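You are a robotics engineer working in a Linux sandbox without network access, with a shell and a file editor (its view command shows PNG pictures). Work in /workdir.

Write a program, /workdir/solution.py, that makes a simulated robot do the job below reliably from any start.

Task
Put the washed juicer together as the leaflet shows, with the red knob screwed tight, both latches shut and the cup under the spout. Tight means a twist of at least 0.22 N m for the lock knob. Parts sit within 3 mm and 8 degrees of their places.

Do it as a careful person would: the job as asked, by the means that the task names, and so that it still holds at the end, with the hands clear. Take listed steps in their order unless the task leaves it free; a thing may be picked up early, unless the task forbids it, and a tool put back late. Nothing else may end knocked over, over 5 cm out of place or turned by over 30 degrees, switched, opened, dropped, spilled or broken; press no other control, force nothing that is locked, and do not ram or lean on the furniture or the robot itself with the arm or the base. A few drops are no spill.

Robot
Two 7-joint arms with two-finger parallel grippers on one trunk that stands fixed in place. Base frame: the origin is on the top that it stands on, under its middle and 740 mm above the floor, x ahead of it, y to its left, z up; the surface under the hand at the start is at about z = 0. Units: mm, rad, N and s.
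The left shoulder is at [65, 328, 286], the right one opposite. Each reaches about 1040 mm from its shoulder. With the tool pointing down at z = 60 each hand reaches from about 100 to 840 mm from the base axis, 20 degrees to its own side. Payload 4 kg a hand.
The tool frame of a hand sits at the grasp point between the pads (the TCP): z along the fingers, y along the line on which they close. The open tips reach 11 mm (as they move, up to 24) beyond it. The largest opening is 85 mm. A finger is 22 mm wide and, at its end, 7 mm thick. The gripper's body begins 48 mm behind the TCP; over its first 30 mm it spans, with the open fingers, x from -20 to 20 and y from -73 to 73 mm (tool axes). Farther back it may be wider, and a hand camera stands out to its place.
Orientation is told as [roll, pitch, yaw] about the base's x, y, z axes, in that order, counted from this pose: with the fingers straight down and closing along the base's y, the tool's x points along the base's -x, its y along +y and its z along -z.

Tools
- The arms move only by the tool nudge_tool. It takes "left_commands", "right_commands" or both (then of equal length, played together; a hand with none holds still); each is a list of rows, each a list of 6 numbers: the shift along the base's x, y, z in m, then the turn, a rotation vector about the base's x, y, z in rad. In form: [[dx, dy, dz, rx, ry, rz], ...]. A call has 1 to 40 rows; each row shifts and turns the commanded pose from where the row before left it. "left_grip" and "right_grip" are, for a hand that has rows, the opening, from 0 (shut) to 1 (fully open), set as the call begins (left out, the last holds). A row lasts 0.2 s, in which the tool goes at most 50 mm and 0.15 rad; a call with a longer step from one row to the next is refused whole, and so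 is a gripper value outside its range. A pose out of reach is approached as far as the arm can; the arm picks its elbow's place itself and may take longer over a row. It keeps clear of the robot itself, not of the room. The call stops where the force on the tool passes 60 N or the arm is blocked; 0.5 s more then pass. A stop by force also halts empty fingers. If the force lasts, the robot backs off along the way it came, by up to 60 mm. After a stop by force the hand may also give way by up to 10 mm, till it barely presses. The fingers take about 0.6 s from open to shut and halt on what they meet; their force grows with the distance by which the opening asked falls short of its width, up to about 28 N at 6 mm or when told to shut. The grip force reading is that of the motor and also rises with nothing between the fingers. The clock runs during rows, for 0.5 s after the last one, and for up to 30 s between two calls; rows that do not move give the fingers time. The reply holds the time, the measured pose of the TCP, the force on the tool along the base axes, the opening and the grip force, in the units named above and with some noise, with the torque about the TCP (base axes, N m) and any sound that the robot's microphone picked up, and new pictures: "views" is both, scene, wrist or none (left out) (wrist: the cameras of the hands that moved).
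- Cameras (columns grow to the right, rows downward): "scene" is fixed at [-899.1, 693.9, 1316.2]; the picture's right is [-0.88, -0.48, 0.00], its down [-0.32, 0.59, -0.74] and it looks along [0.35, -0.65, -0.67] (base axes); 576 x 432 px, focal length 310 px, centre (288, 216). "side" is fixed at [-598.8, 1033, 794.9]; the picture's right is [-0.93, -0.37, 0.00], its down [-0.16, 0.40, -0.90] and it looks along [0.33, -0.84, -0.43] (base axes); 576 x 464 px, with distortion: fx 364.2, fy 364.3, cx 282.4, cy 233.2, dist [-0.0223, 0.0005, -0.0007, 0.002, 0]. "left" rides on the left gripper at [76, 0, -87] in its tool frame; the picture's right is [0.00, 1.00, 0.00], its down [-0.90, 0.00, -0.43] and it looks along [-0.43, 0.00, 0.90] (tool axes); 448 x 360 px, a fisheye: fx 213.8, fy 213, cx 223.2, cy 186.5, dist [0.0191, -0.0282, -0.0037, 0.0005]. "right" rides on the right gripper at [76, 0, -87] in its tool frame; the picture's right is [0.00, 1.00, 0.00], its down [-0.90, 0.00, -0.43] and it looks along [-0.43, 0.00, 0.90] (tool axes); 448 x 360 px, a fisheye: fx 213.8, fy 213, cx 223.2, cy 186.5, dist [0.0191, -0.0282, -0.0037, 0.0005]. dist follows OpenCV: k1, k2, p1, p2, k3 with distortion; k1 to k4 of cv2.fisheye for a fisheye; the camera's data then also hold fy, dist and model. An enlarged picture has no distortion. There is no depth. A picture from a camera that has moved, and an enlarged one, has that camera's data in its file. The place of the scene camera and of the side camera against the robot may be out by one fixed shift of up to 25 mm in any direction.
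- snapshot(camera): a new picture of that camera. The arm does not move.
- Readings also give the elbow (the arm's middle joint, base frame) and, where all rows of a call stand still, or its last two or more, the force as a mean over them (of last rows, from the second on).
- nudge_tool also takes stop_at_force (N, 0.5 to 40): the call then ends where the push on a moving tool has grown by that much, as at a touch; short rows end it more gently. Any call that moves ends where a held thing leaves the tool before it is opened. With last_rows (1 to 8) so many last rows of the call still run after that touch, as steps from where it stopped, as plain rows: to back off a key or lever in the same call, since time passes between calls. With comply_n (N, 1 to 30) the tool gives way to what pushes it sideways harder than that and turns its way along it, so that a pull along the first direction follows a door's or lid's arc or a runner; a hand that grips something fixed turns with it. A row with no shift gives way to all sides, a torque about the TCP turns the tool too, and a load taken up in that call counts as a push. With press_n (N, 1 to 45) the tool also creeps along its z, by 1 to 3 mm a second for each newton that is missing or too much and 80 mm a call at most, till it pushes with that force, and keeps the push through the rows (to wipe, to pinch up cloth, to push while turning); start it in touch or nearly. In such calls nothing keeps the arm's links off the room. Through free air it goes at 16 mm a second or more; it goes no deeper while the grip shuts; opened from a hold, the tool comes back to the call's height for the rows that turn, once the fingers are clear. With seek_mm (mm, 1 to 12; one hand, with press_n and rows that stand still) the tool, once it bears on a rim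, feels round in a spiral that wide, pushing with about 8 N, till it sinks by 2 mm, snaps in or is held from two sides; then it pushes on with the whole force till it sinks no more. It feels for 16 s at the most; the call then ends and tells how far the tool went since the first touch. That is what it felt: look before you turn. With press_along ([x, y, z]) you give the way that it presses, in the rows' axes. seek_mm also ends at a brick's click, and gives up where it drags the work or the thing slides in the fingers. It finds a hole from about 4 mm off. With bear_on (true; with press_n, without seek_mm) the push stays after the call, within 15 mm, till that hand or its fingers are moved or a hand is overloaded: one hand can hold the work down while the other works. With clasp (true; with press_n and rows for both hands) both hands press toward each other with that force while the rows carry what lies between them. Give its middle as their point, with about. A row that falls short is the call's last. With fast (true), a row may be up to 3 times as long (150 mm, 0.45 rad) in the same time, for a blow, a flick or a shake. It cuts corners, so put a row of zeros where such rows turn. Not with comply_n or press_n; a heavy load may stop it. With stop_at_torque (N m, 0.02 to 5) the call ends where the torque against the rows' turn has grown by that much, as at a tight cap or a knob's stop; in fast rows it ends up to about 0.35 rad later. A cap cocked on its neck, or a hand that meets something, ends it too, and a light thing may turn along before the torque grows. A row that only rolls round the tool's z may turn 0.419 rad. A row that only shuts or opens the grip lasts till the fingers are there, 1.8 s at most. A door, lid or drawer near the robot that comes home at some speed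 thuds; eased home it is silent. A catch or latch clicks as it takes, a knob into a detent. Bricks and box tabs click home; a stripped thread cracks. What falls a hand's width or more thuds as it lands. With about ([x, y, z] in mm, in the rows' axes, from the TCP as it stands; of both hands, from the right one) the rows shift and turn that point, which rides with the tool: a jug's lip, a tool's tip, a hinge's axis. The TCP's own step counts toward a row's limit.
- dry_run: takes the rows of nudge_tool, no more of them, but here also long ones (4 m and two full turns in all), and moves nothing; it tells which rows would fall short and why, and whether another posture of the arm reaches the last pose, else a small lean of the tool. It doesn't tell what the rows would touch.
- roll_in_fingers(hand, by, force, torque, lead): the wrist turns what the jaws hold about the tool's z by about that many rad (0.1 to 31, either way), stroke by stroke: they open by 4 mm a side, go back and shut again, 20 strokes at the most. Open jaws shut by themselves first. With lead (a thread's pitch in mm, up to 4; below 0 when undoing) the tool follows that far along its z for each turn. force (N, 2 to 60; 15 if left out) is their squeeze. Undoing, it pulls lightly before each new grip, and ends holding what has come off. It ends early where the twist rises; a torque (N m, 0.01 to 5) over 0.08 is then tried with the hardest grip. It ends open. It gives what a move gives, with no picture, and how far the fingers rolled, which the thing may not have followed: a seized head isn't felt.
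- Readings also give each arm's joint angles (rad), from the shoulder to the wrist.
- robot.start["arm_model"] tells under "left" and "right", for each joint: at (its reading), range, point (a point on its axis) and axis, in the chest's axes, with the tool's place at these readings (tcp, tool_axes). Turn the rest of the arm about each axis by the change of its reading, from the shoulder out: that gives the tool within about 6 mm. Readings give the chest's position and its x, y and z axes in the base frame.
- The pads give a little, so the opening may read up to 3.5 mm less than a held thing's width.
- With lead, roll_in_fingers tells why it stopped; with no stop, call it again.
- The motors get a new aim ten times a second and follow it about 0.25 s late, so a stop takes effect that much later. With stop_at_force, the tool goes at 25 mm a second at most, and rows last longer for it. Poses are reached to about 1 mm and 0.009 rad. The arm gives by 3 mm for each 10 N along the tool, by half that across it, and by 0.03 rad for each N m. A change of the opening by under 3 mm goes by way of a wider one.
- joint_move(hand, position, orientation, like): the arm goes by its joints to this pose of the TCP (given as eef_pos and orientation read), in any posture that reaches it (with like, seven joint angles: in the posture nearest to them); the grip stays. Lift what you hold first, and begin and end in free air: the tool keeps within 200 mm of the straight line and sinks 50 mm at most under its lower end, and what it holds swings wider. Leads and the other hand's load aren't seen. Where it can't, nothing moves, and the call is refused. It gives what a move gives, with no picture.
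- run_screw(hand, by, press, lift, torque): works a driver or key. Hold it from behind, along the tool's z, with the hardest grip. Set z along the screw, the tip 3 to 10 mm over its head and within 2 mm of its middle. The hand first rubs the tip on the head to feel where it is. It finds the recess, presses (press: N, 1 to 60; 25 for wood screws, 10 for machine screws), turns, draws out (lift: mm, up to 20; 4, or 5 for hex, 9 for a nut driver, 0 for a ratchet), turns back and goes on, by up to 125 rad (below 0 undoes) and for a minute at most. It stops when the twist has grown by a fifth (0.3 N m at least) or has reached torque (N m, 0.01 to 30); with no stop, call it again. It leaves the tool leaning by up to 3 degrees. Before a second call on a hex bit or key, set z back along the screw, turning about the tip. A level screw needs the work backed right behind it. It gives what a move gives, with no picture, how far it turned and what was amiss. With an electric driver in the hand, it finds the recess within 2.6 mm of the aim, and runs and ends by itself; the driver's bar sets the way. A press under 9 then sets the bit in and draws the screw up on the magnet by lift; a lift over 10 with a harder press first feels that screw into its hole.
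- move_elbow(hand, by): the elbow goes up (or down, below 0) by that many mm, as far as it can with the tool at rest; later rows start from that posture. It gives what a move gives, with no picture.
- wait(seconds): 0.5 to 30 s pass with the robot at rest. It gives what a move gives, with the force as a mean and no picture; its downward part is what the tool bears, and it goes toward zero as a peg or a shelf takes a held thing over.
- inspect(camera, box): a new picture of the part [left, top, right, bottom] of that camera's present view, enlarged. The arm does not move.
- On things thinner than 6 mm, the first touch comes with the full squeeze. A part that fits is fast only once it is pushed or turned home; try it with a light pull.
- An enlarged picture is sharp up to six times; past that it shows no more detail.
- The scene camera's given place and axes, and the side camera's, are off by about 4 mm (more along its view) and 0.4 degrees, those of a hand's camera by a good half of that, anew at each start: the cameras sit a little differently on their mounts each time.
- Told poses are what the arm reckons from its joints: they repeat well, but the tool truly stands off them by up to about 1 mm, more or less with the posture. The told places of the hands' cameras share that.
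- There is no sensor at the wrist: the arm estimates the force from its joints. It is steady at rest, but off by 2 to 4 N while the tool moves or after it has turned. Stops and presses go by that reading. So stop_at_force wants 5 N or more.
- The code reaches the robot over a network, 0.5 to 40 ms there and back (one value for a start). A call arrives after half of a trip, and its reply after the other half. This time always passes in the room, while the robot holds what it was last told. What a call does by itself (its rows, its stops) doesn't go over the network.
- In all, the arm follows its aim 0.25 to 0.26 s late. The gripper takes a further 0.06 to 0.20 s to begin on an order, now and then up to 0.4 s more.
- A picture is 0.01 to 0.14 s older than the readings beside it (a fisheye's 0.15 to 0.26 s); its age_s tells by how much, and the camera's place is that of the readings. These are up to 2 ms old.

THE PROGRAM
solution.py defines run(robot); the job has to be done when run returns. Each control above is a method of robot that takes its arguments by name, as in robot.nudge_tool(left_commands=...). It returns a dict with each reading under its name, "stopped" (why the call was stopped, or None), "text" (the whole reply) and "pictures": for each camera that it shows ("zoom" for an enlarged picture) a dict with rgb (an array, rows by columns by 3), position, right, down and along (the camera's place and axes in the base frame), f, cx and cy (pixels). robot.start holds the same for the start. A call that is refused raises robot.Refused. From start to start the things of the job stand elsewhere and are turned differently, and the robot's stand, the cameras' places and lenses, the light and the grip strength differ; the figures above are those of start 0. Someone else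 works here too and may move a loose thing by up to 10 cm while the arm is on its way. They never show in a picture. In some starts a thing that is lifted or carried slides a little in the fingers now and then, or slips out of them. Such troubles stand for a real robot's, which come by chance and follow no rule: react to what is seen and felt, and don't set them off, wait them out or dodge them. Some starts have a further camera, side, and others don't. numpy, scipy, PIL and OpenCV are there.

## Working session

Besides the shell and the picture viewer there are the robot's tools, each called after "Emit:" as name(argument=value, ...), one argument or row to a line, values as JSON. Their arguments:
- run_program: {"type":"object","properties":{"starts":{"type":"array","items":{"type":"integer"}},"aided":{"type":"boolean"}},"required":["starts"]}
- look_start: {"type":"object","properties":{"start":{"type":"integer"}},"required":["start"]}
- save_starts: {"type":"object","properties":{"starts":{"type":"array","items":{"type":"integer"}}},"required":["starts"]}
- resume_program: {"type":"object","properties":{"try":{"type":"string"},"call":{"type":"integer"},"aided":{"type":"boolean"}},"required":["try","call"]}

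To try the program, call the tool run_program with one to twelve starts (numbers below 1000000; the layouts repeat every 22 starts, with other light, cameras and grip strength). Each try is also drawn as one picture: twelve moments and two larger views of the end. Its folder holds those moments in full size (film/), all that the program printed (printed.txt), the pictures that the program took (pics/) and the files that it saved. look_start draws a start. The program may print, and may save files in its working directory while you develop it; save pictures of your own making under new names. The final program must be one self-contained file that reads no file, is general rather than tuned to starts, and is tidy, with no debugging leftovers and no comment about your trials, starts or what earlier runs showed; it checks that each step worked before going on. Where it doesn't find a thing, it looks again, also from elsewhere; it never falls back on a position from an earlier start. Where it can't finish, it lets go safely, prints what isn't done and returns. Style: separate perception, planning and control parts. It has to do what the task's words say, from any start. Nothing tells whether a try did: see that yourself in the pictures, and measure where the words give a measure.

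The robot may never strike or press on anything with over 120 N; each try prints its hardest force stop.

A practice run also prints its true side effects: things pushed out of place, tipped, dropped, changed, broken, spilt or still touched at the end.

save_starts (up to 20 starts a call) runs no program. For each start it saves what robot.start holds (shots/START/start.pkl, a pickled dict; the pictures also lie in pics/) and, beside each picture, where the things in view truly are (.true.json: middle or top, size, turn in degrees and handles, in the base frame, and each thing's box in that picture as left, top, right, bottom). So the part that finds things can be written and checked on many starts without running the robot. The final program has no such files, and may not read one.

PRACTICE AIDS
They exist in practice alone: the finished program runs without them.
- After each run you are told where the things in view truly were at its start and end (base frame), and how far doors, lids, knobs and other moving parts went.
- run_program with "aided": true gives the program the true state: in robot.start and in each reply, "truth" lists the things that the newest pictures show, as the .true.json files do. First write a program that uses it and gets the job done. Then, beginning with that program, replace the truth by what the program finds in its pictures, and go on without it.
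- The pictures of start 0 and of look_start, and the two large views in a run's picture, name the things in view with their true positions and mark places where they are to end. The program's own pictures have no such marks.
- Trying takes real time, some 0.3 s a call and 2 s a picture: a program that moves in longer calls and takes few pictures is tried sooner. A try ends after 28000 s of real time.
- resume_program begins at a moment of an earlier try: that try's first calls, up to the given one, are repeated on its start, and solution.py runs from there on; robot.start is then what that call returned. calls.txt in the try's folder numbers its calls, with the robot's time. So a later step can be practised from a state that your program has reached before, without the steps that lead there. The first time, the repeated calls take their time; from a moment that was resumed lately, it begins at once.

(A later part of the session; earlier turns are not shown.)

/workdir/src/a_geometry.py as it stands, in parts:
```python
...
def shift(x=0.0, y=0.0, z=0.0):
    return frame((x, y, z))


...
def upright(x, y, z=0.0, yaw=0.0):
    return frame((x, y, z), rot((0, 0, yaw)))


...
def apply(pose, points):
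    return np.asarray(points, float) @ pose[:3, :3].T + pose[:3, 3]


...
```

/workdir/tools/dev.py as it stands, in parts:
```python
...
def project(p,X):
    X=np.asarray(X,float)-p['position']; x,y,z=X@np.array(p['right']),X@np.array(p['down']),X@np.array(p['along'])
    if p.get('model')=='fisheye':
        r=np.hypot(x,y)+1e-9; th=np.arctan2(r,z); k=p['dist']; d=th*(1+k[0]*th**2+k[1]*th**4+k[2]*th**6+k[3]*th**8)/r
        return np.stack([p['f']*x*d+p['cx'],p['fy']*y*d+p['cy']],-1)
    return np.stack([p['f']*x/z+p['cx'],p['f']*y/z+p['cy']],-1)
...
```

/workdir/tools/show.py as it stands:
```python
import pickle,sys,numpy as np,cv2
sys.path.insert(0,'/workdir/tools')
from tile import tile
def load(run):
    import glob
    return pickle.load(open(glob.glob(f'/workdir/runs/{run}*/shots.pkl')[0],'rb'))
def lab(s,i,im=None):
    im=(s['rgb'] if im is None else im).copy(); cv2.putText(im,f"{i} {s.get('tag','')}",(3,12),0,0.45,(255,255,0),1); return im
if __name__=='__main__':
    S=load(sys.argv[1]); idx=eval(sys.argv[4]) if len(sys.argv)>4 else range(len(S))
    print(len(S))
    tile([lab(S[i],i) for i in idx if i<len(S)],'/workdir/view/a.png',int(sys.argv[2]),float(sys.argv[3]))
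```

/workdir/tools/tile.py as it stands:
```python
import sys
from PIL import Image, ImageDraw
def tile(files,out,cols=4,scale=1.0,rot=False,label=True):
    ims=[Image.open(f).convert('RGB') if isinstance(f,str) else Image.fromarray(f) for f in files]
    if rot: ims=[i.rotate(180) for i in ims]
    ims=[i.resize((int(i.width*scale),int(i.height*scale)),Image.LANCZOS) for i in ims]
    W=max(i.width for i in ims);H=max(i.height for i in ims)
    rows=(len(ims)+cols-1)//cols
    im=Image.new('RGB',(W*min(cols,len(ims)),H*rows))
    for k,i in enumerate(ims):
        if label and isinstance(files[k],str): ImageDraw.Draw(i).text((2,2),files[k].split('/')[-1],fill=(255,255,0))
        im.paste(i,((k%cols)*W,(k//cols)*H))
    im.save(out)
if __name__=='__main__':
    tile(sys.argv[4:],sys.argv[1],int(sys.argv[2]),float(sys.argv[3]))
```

View /workdir/view/b.png

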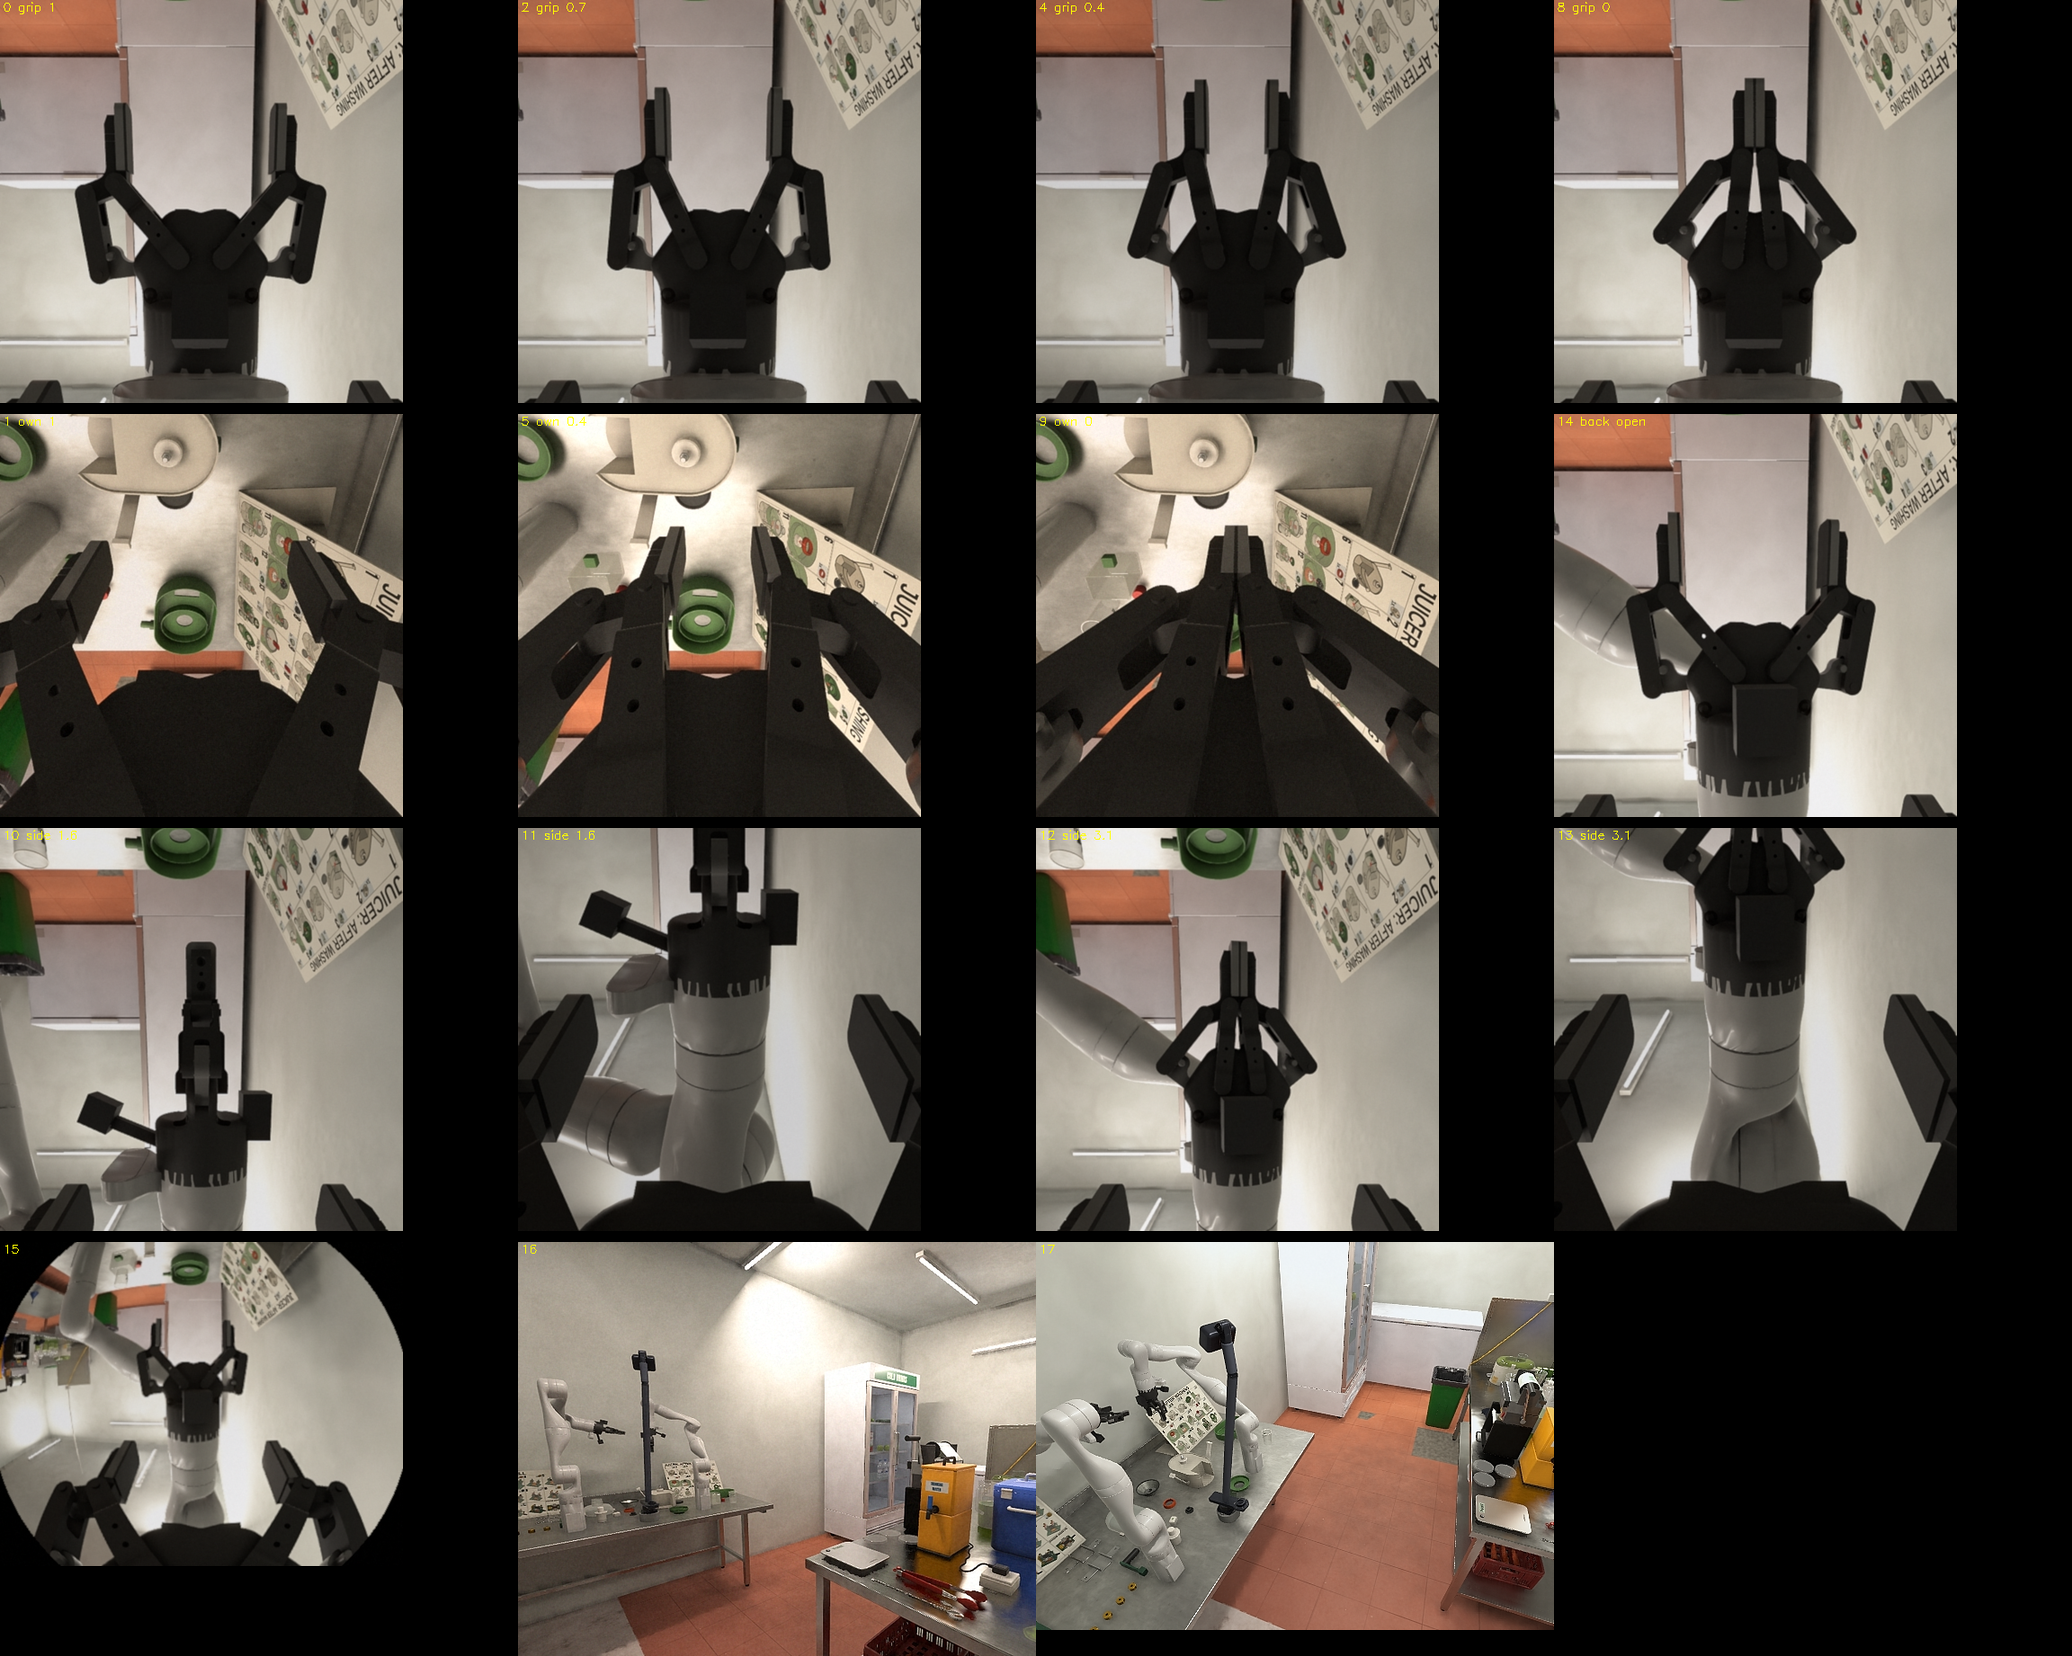

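View /workdir/view/a.png

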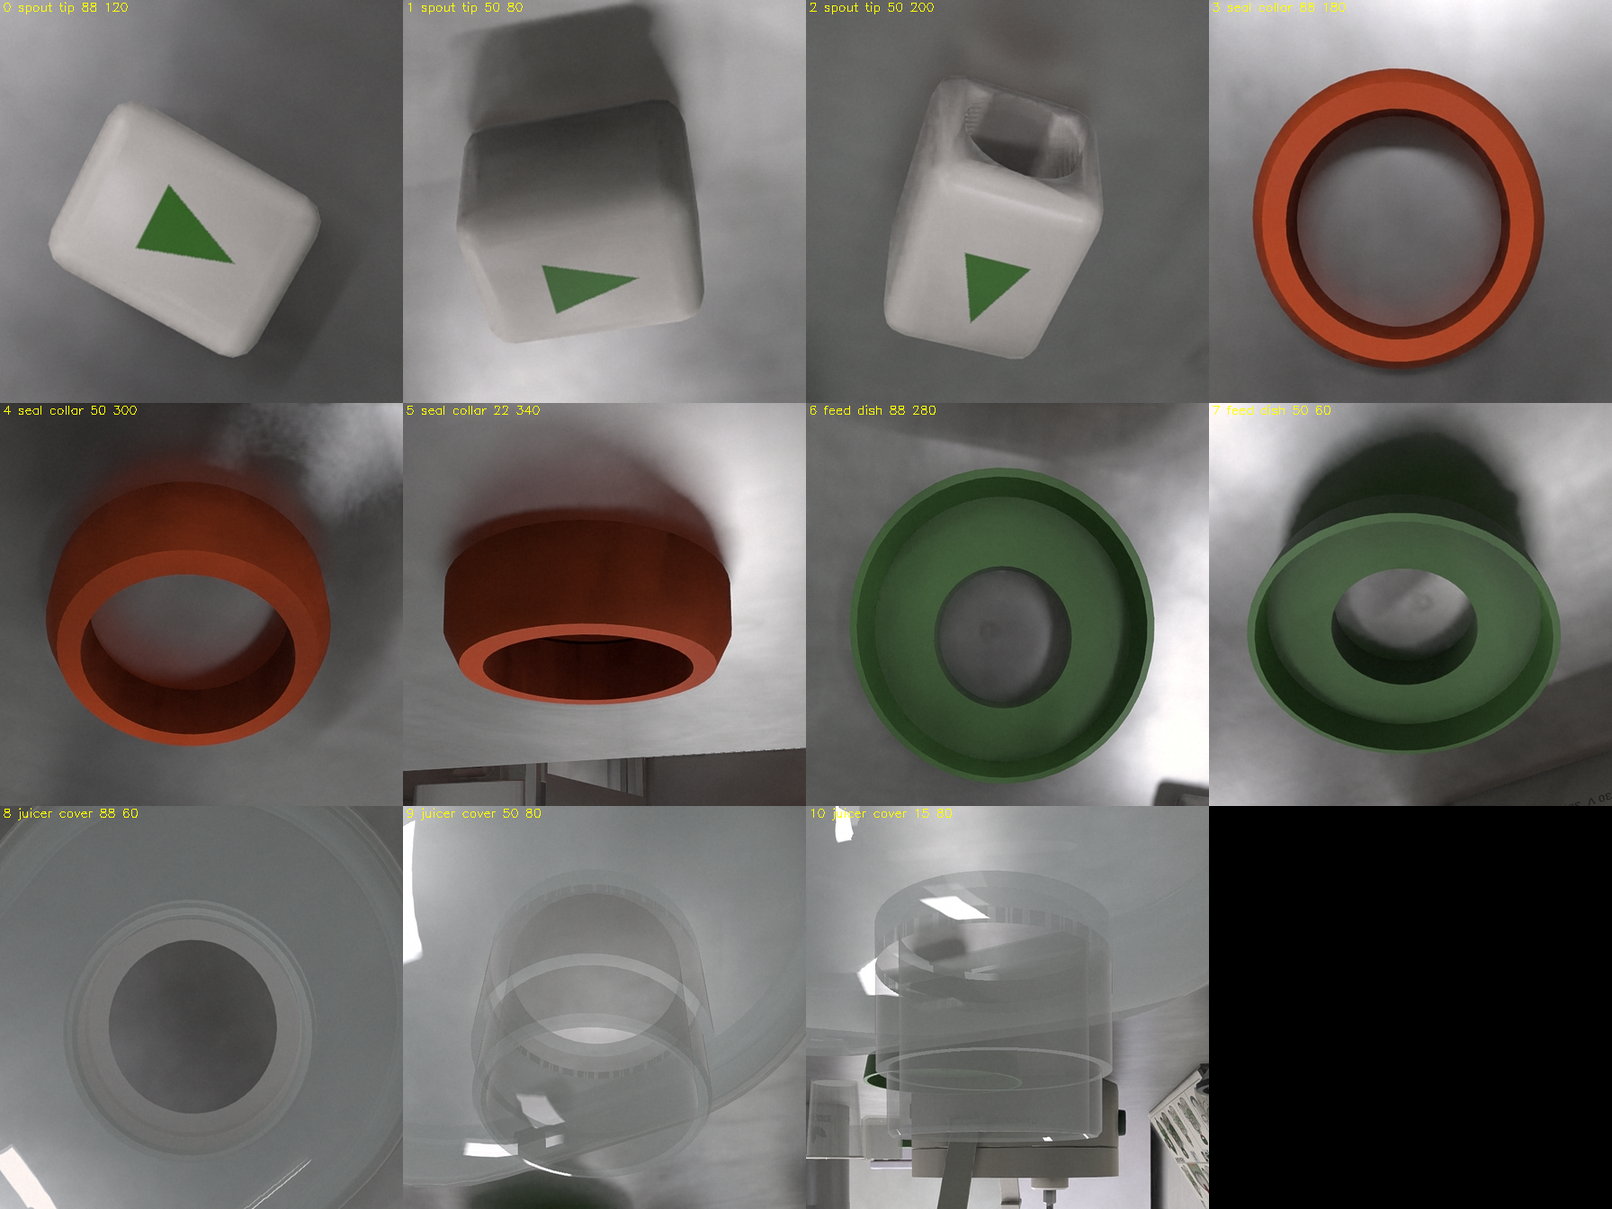

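```bash
cd /workdir; cat > tools/rect.py <<'E'
import sys; sys.path.insert(0,'/workdir/tools')
from dev import *
from show import load
from tile import tile
def rect(s,T,ua,va,ur,vr,sc,off=0,grid=10,corr=None,gain=1):
    """rectify shot s on the plane spanned by axes ua,va of frame T (third coord=off); v grows upward"""
    u=np.arange(ur[0],ur[1],1/sc); v=np.arange(vr[1],vr[0],-1/sc); U,V=np.meshgrid(u,v)
    P=np.full(U.shape+(3,),float(off)); P[...,ua]=U; P[...,va]=V
    uv=(s.project(apply(T,P)) if hasattr(s,'project') else project(s,apply(T,P))).astype(np.float32)
    im=cv2.remap(s.rgb if hasattr(s,'rgb') else s['rgb'],uv[...,0],uv[...,1],cv2.INTER_CUBIC)
    if gain!=1: im=(255*(im/255.)**(1/gain)).astype(np.uint8)
    o=im.copy()
    for g in range(int(np.ceil(ur[0]/grid))*grid,int(ur[1]),grid):
        x=int((g-ur[0])*sc); cv2.line(o,(x,0),(x,len(v)),(0,255,255) if g%(5*grid) else (255,0,255),1)
    for g in range(int(np.ceil(vr[0]/grid))*grid,int(vr[1]),grid):
        y=int((vr[1]-g)*sc); cv2.line(o,(0,y),(len(u),y),(0,255,255) if g%(5*grid) else (255,0,255),1)
    im=cv2.addWeighted(im,.72,o,.28,0); st=grid*(2 if grid*sc<35 else 1)
    for g in range(int(np.ceil(ur[0]/st))*st,int(ur[1]),st): cv2.putText(im,str(g),(int((g-ur[0])*sc)-8,len(v)-3),0,.38,(255,255,0),1)
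    for g in range(int(np.ceil(vr[0]/st))*st,int(vr[1]),st): cv2.putText(im,str(g),(1,int((vr[1]-g)*sc)+4),0,.38,(255,255,0),1)
    return im
E
python3 - <<'E'
import sys; sys.path.insert(0,'/workdir/tools')
from rect import *
S=load('008_start9')
print([S[i]['widths']['right'] for i in (0,2,4,6,8)])
ims=[rect(S[i],S[i]['tools']['right'],1,2,(-85,85),(-130,30),3.2,off=-12,gain=2) for i in (0,4,8)]
ims.append(rect(S[10],S[10]['tools']['right'],0,2,(-65,105),(-130,30),3.2,off=0,gain=2))
ims.append(rect(S[11],S[11]['tools']['right'],0,2,(-85,125),(-260,-60),2.56,off=0,gain=2))
ims.append(rect(S[0],S[0]['tools']['right'],1,2,(-85,85),(-190,-30),3.2,off=40,gain=2))
tile(ims,'view/a.png',3)
E
```

```text
[85.1, 59.2, 34.6, 13.1, 0.0]
```

View /workdir/view/a.png

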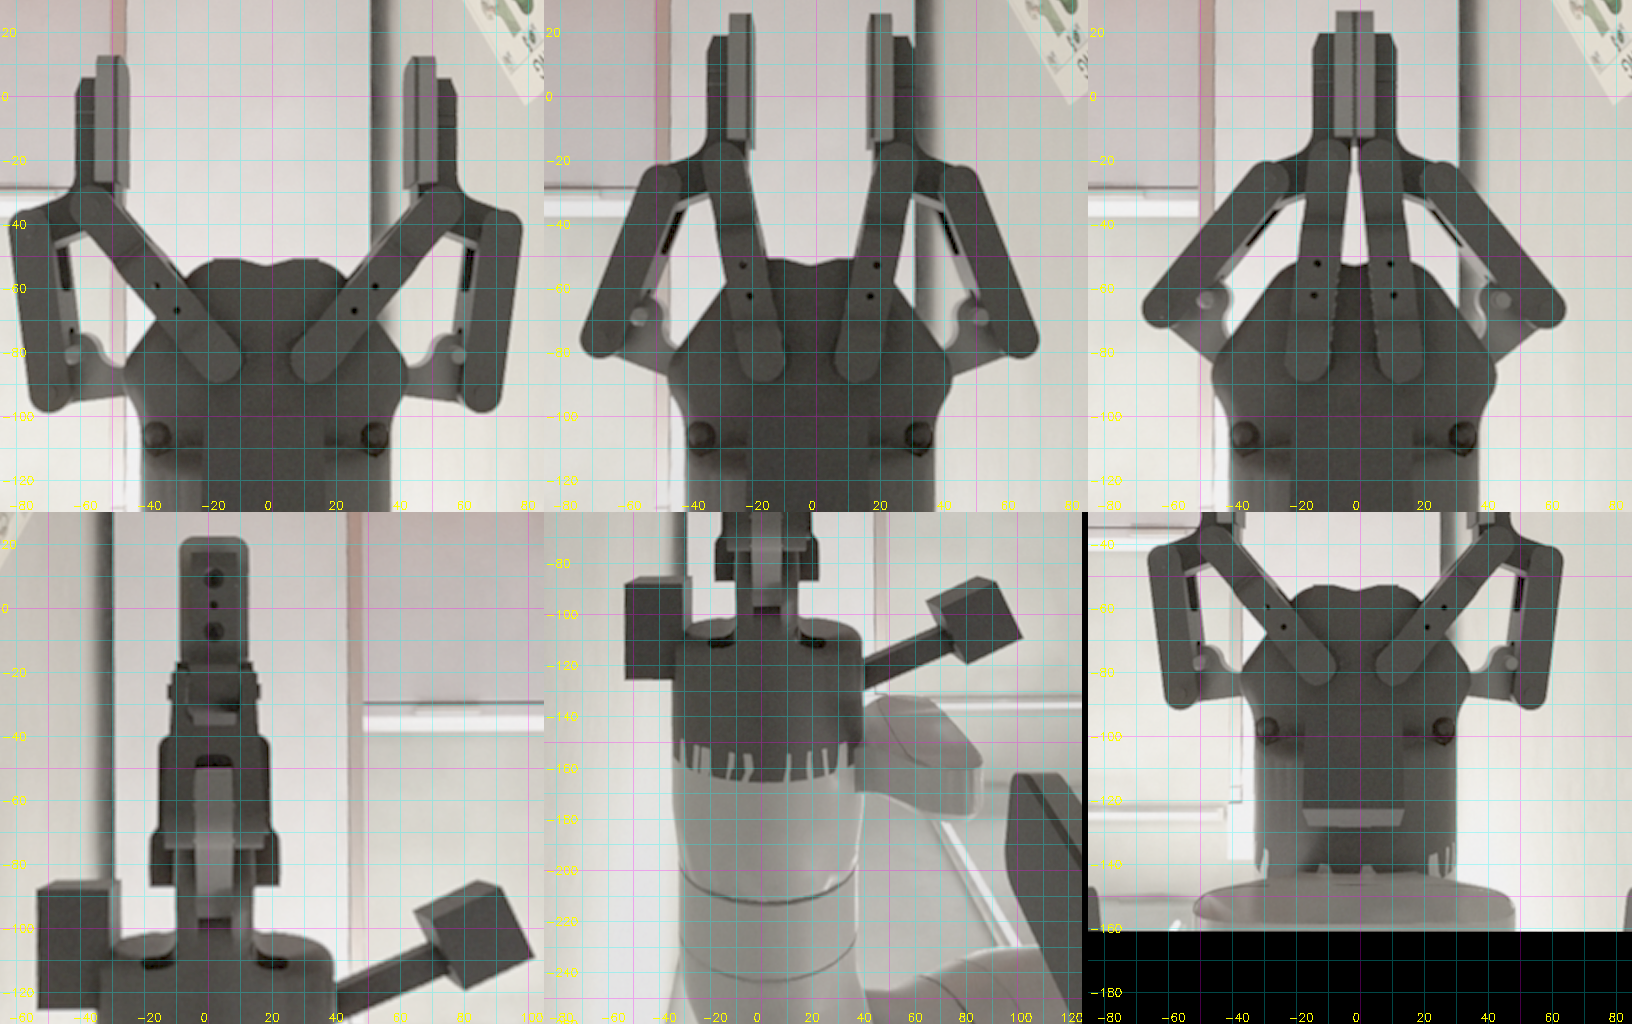

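```bash
cd /workdir
python3 - <<'E'
import sys; sys.path.insert(0,'/workdir/tools')
from rect import *
S=load('007')
def P(s,name,off): 
    t=s['truth'][name]; return upright(*t['centre'][:2],0,math.radians(t['yaw']))@shift(*off)
M=P(S[0],'juicer motor unit',(-28,40,0)); B=P(S[4],'juice bowl',(-18,40,0))
ims=[rect(S[0],M,0,1,(-160,160),(-170,90),2.4,off=96),rect(S[1],M,0,1,(-160,160),(-170,90),2.4,off=96),rect(S[4],B,0,1,(-160,160),(-170,90),2.4,off=45),rect(S[5],B,0,1,(-160,160),(-170,90),2.4,off=45)]
tile(ims,'view/a.png',2)
E
```

```text
(no output)
```

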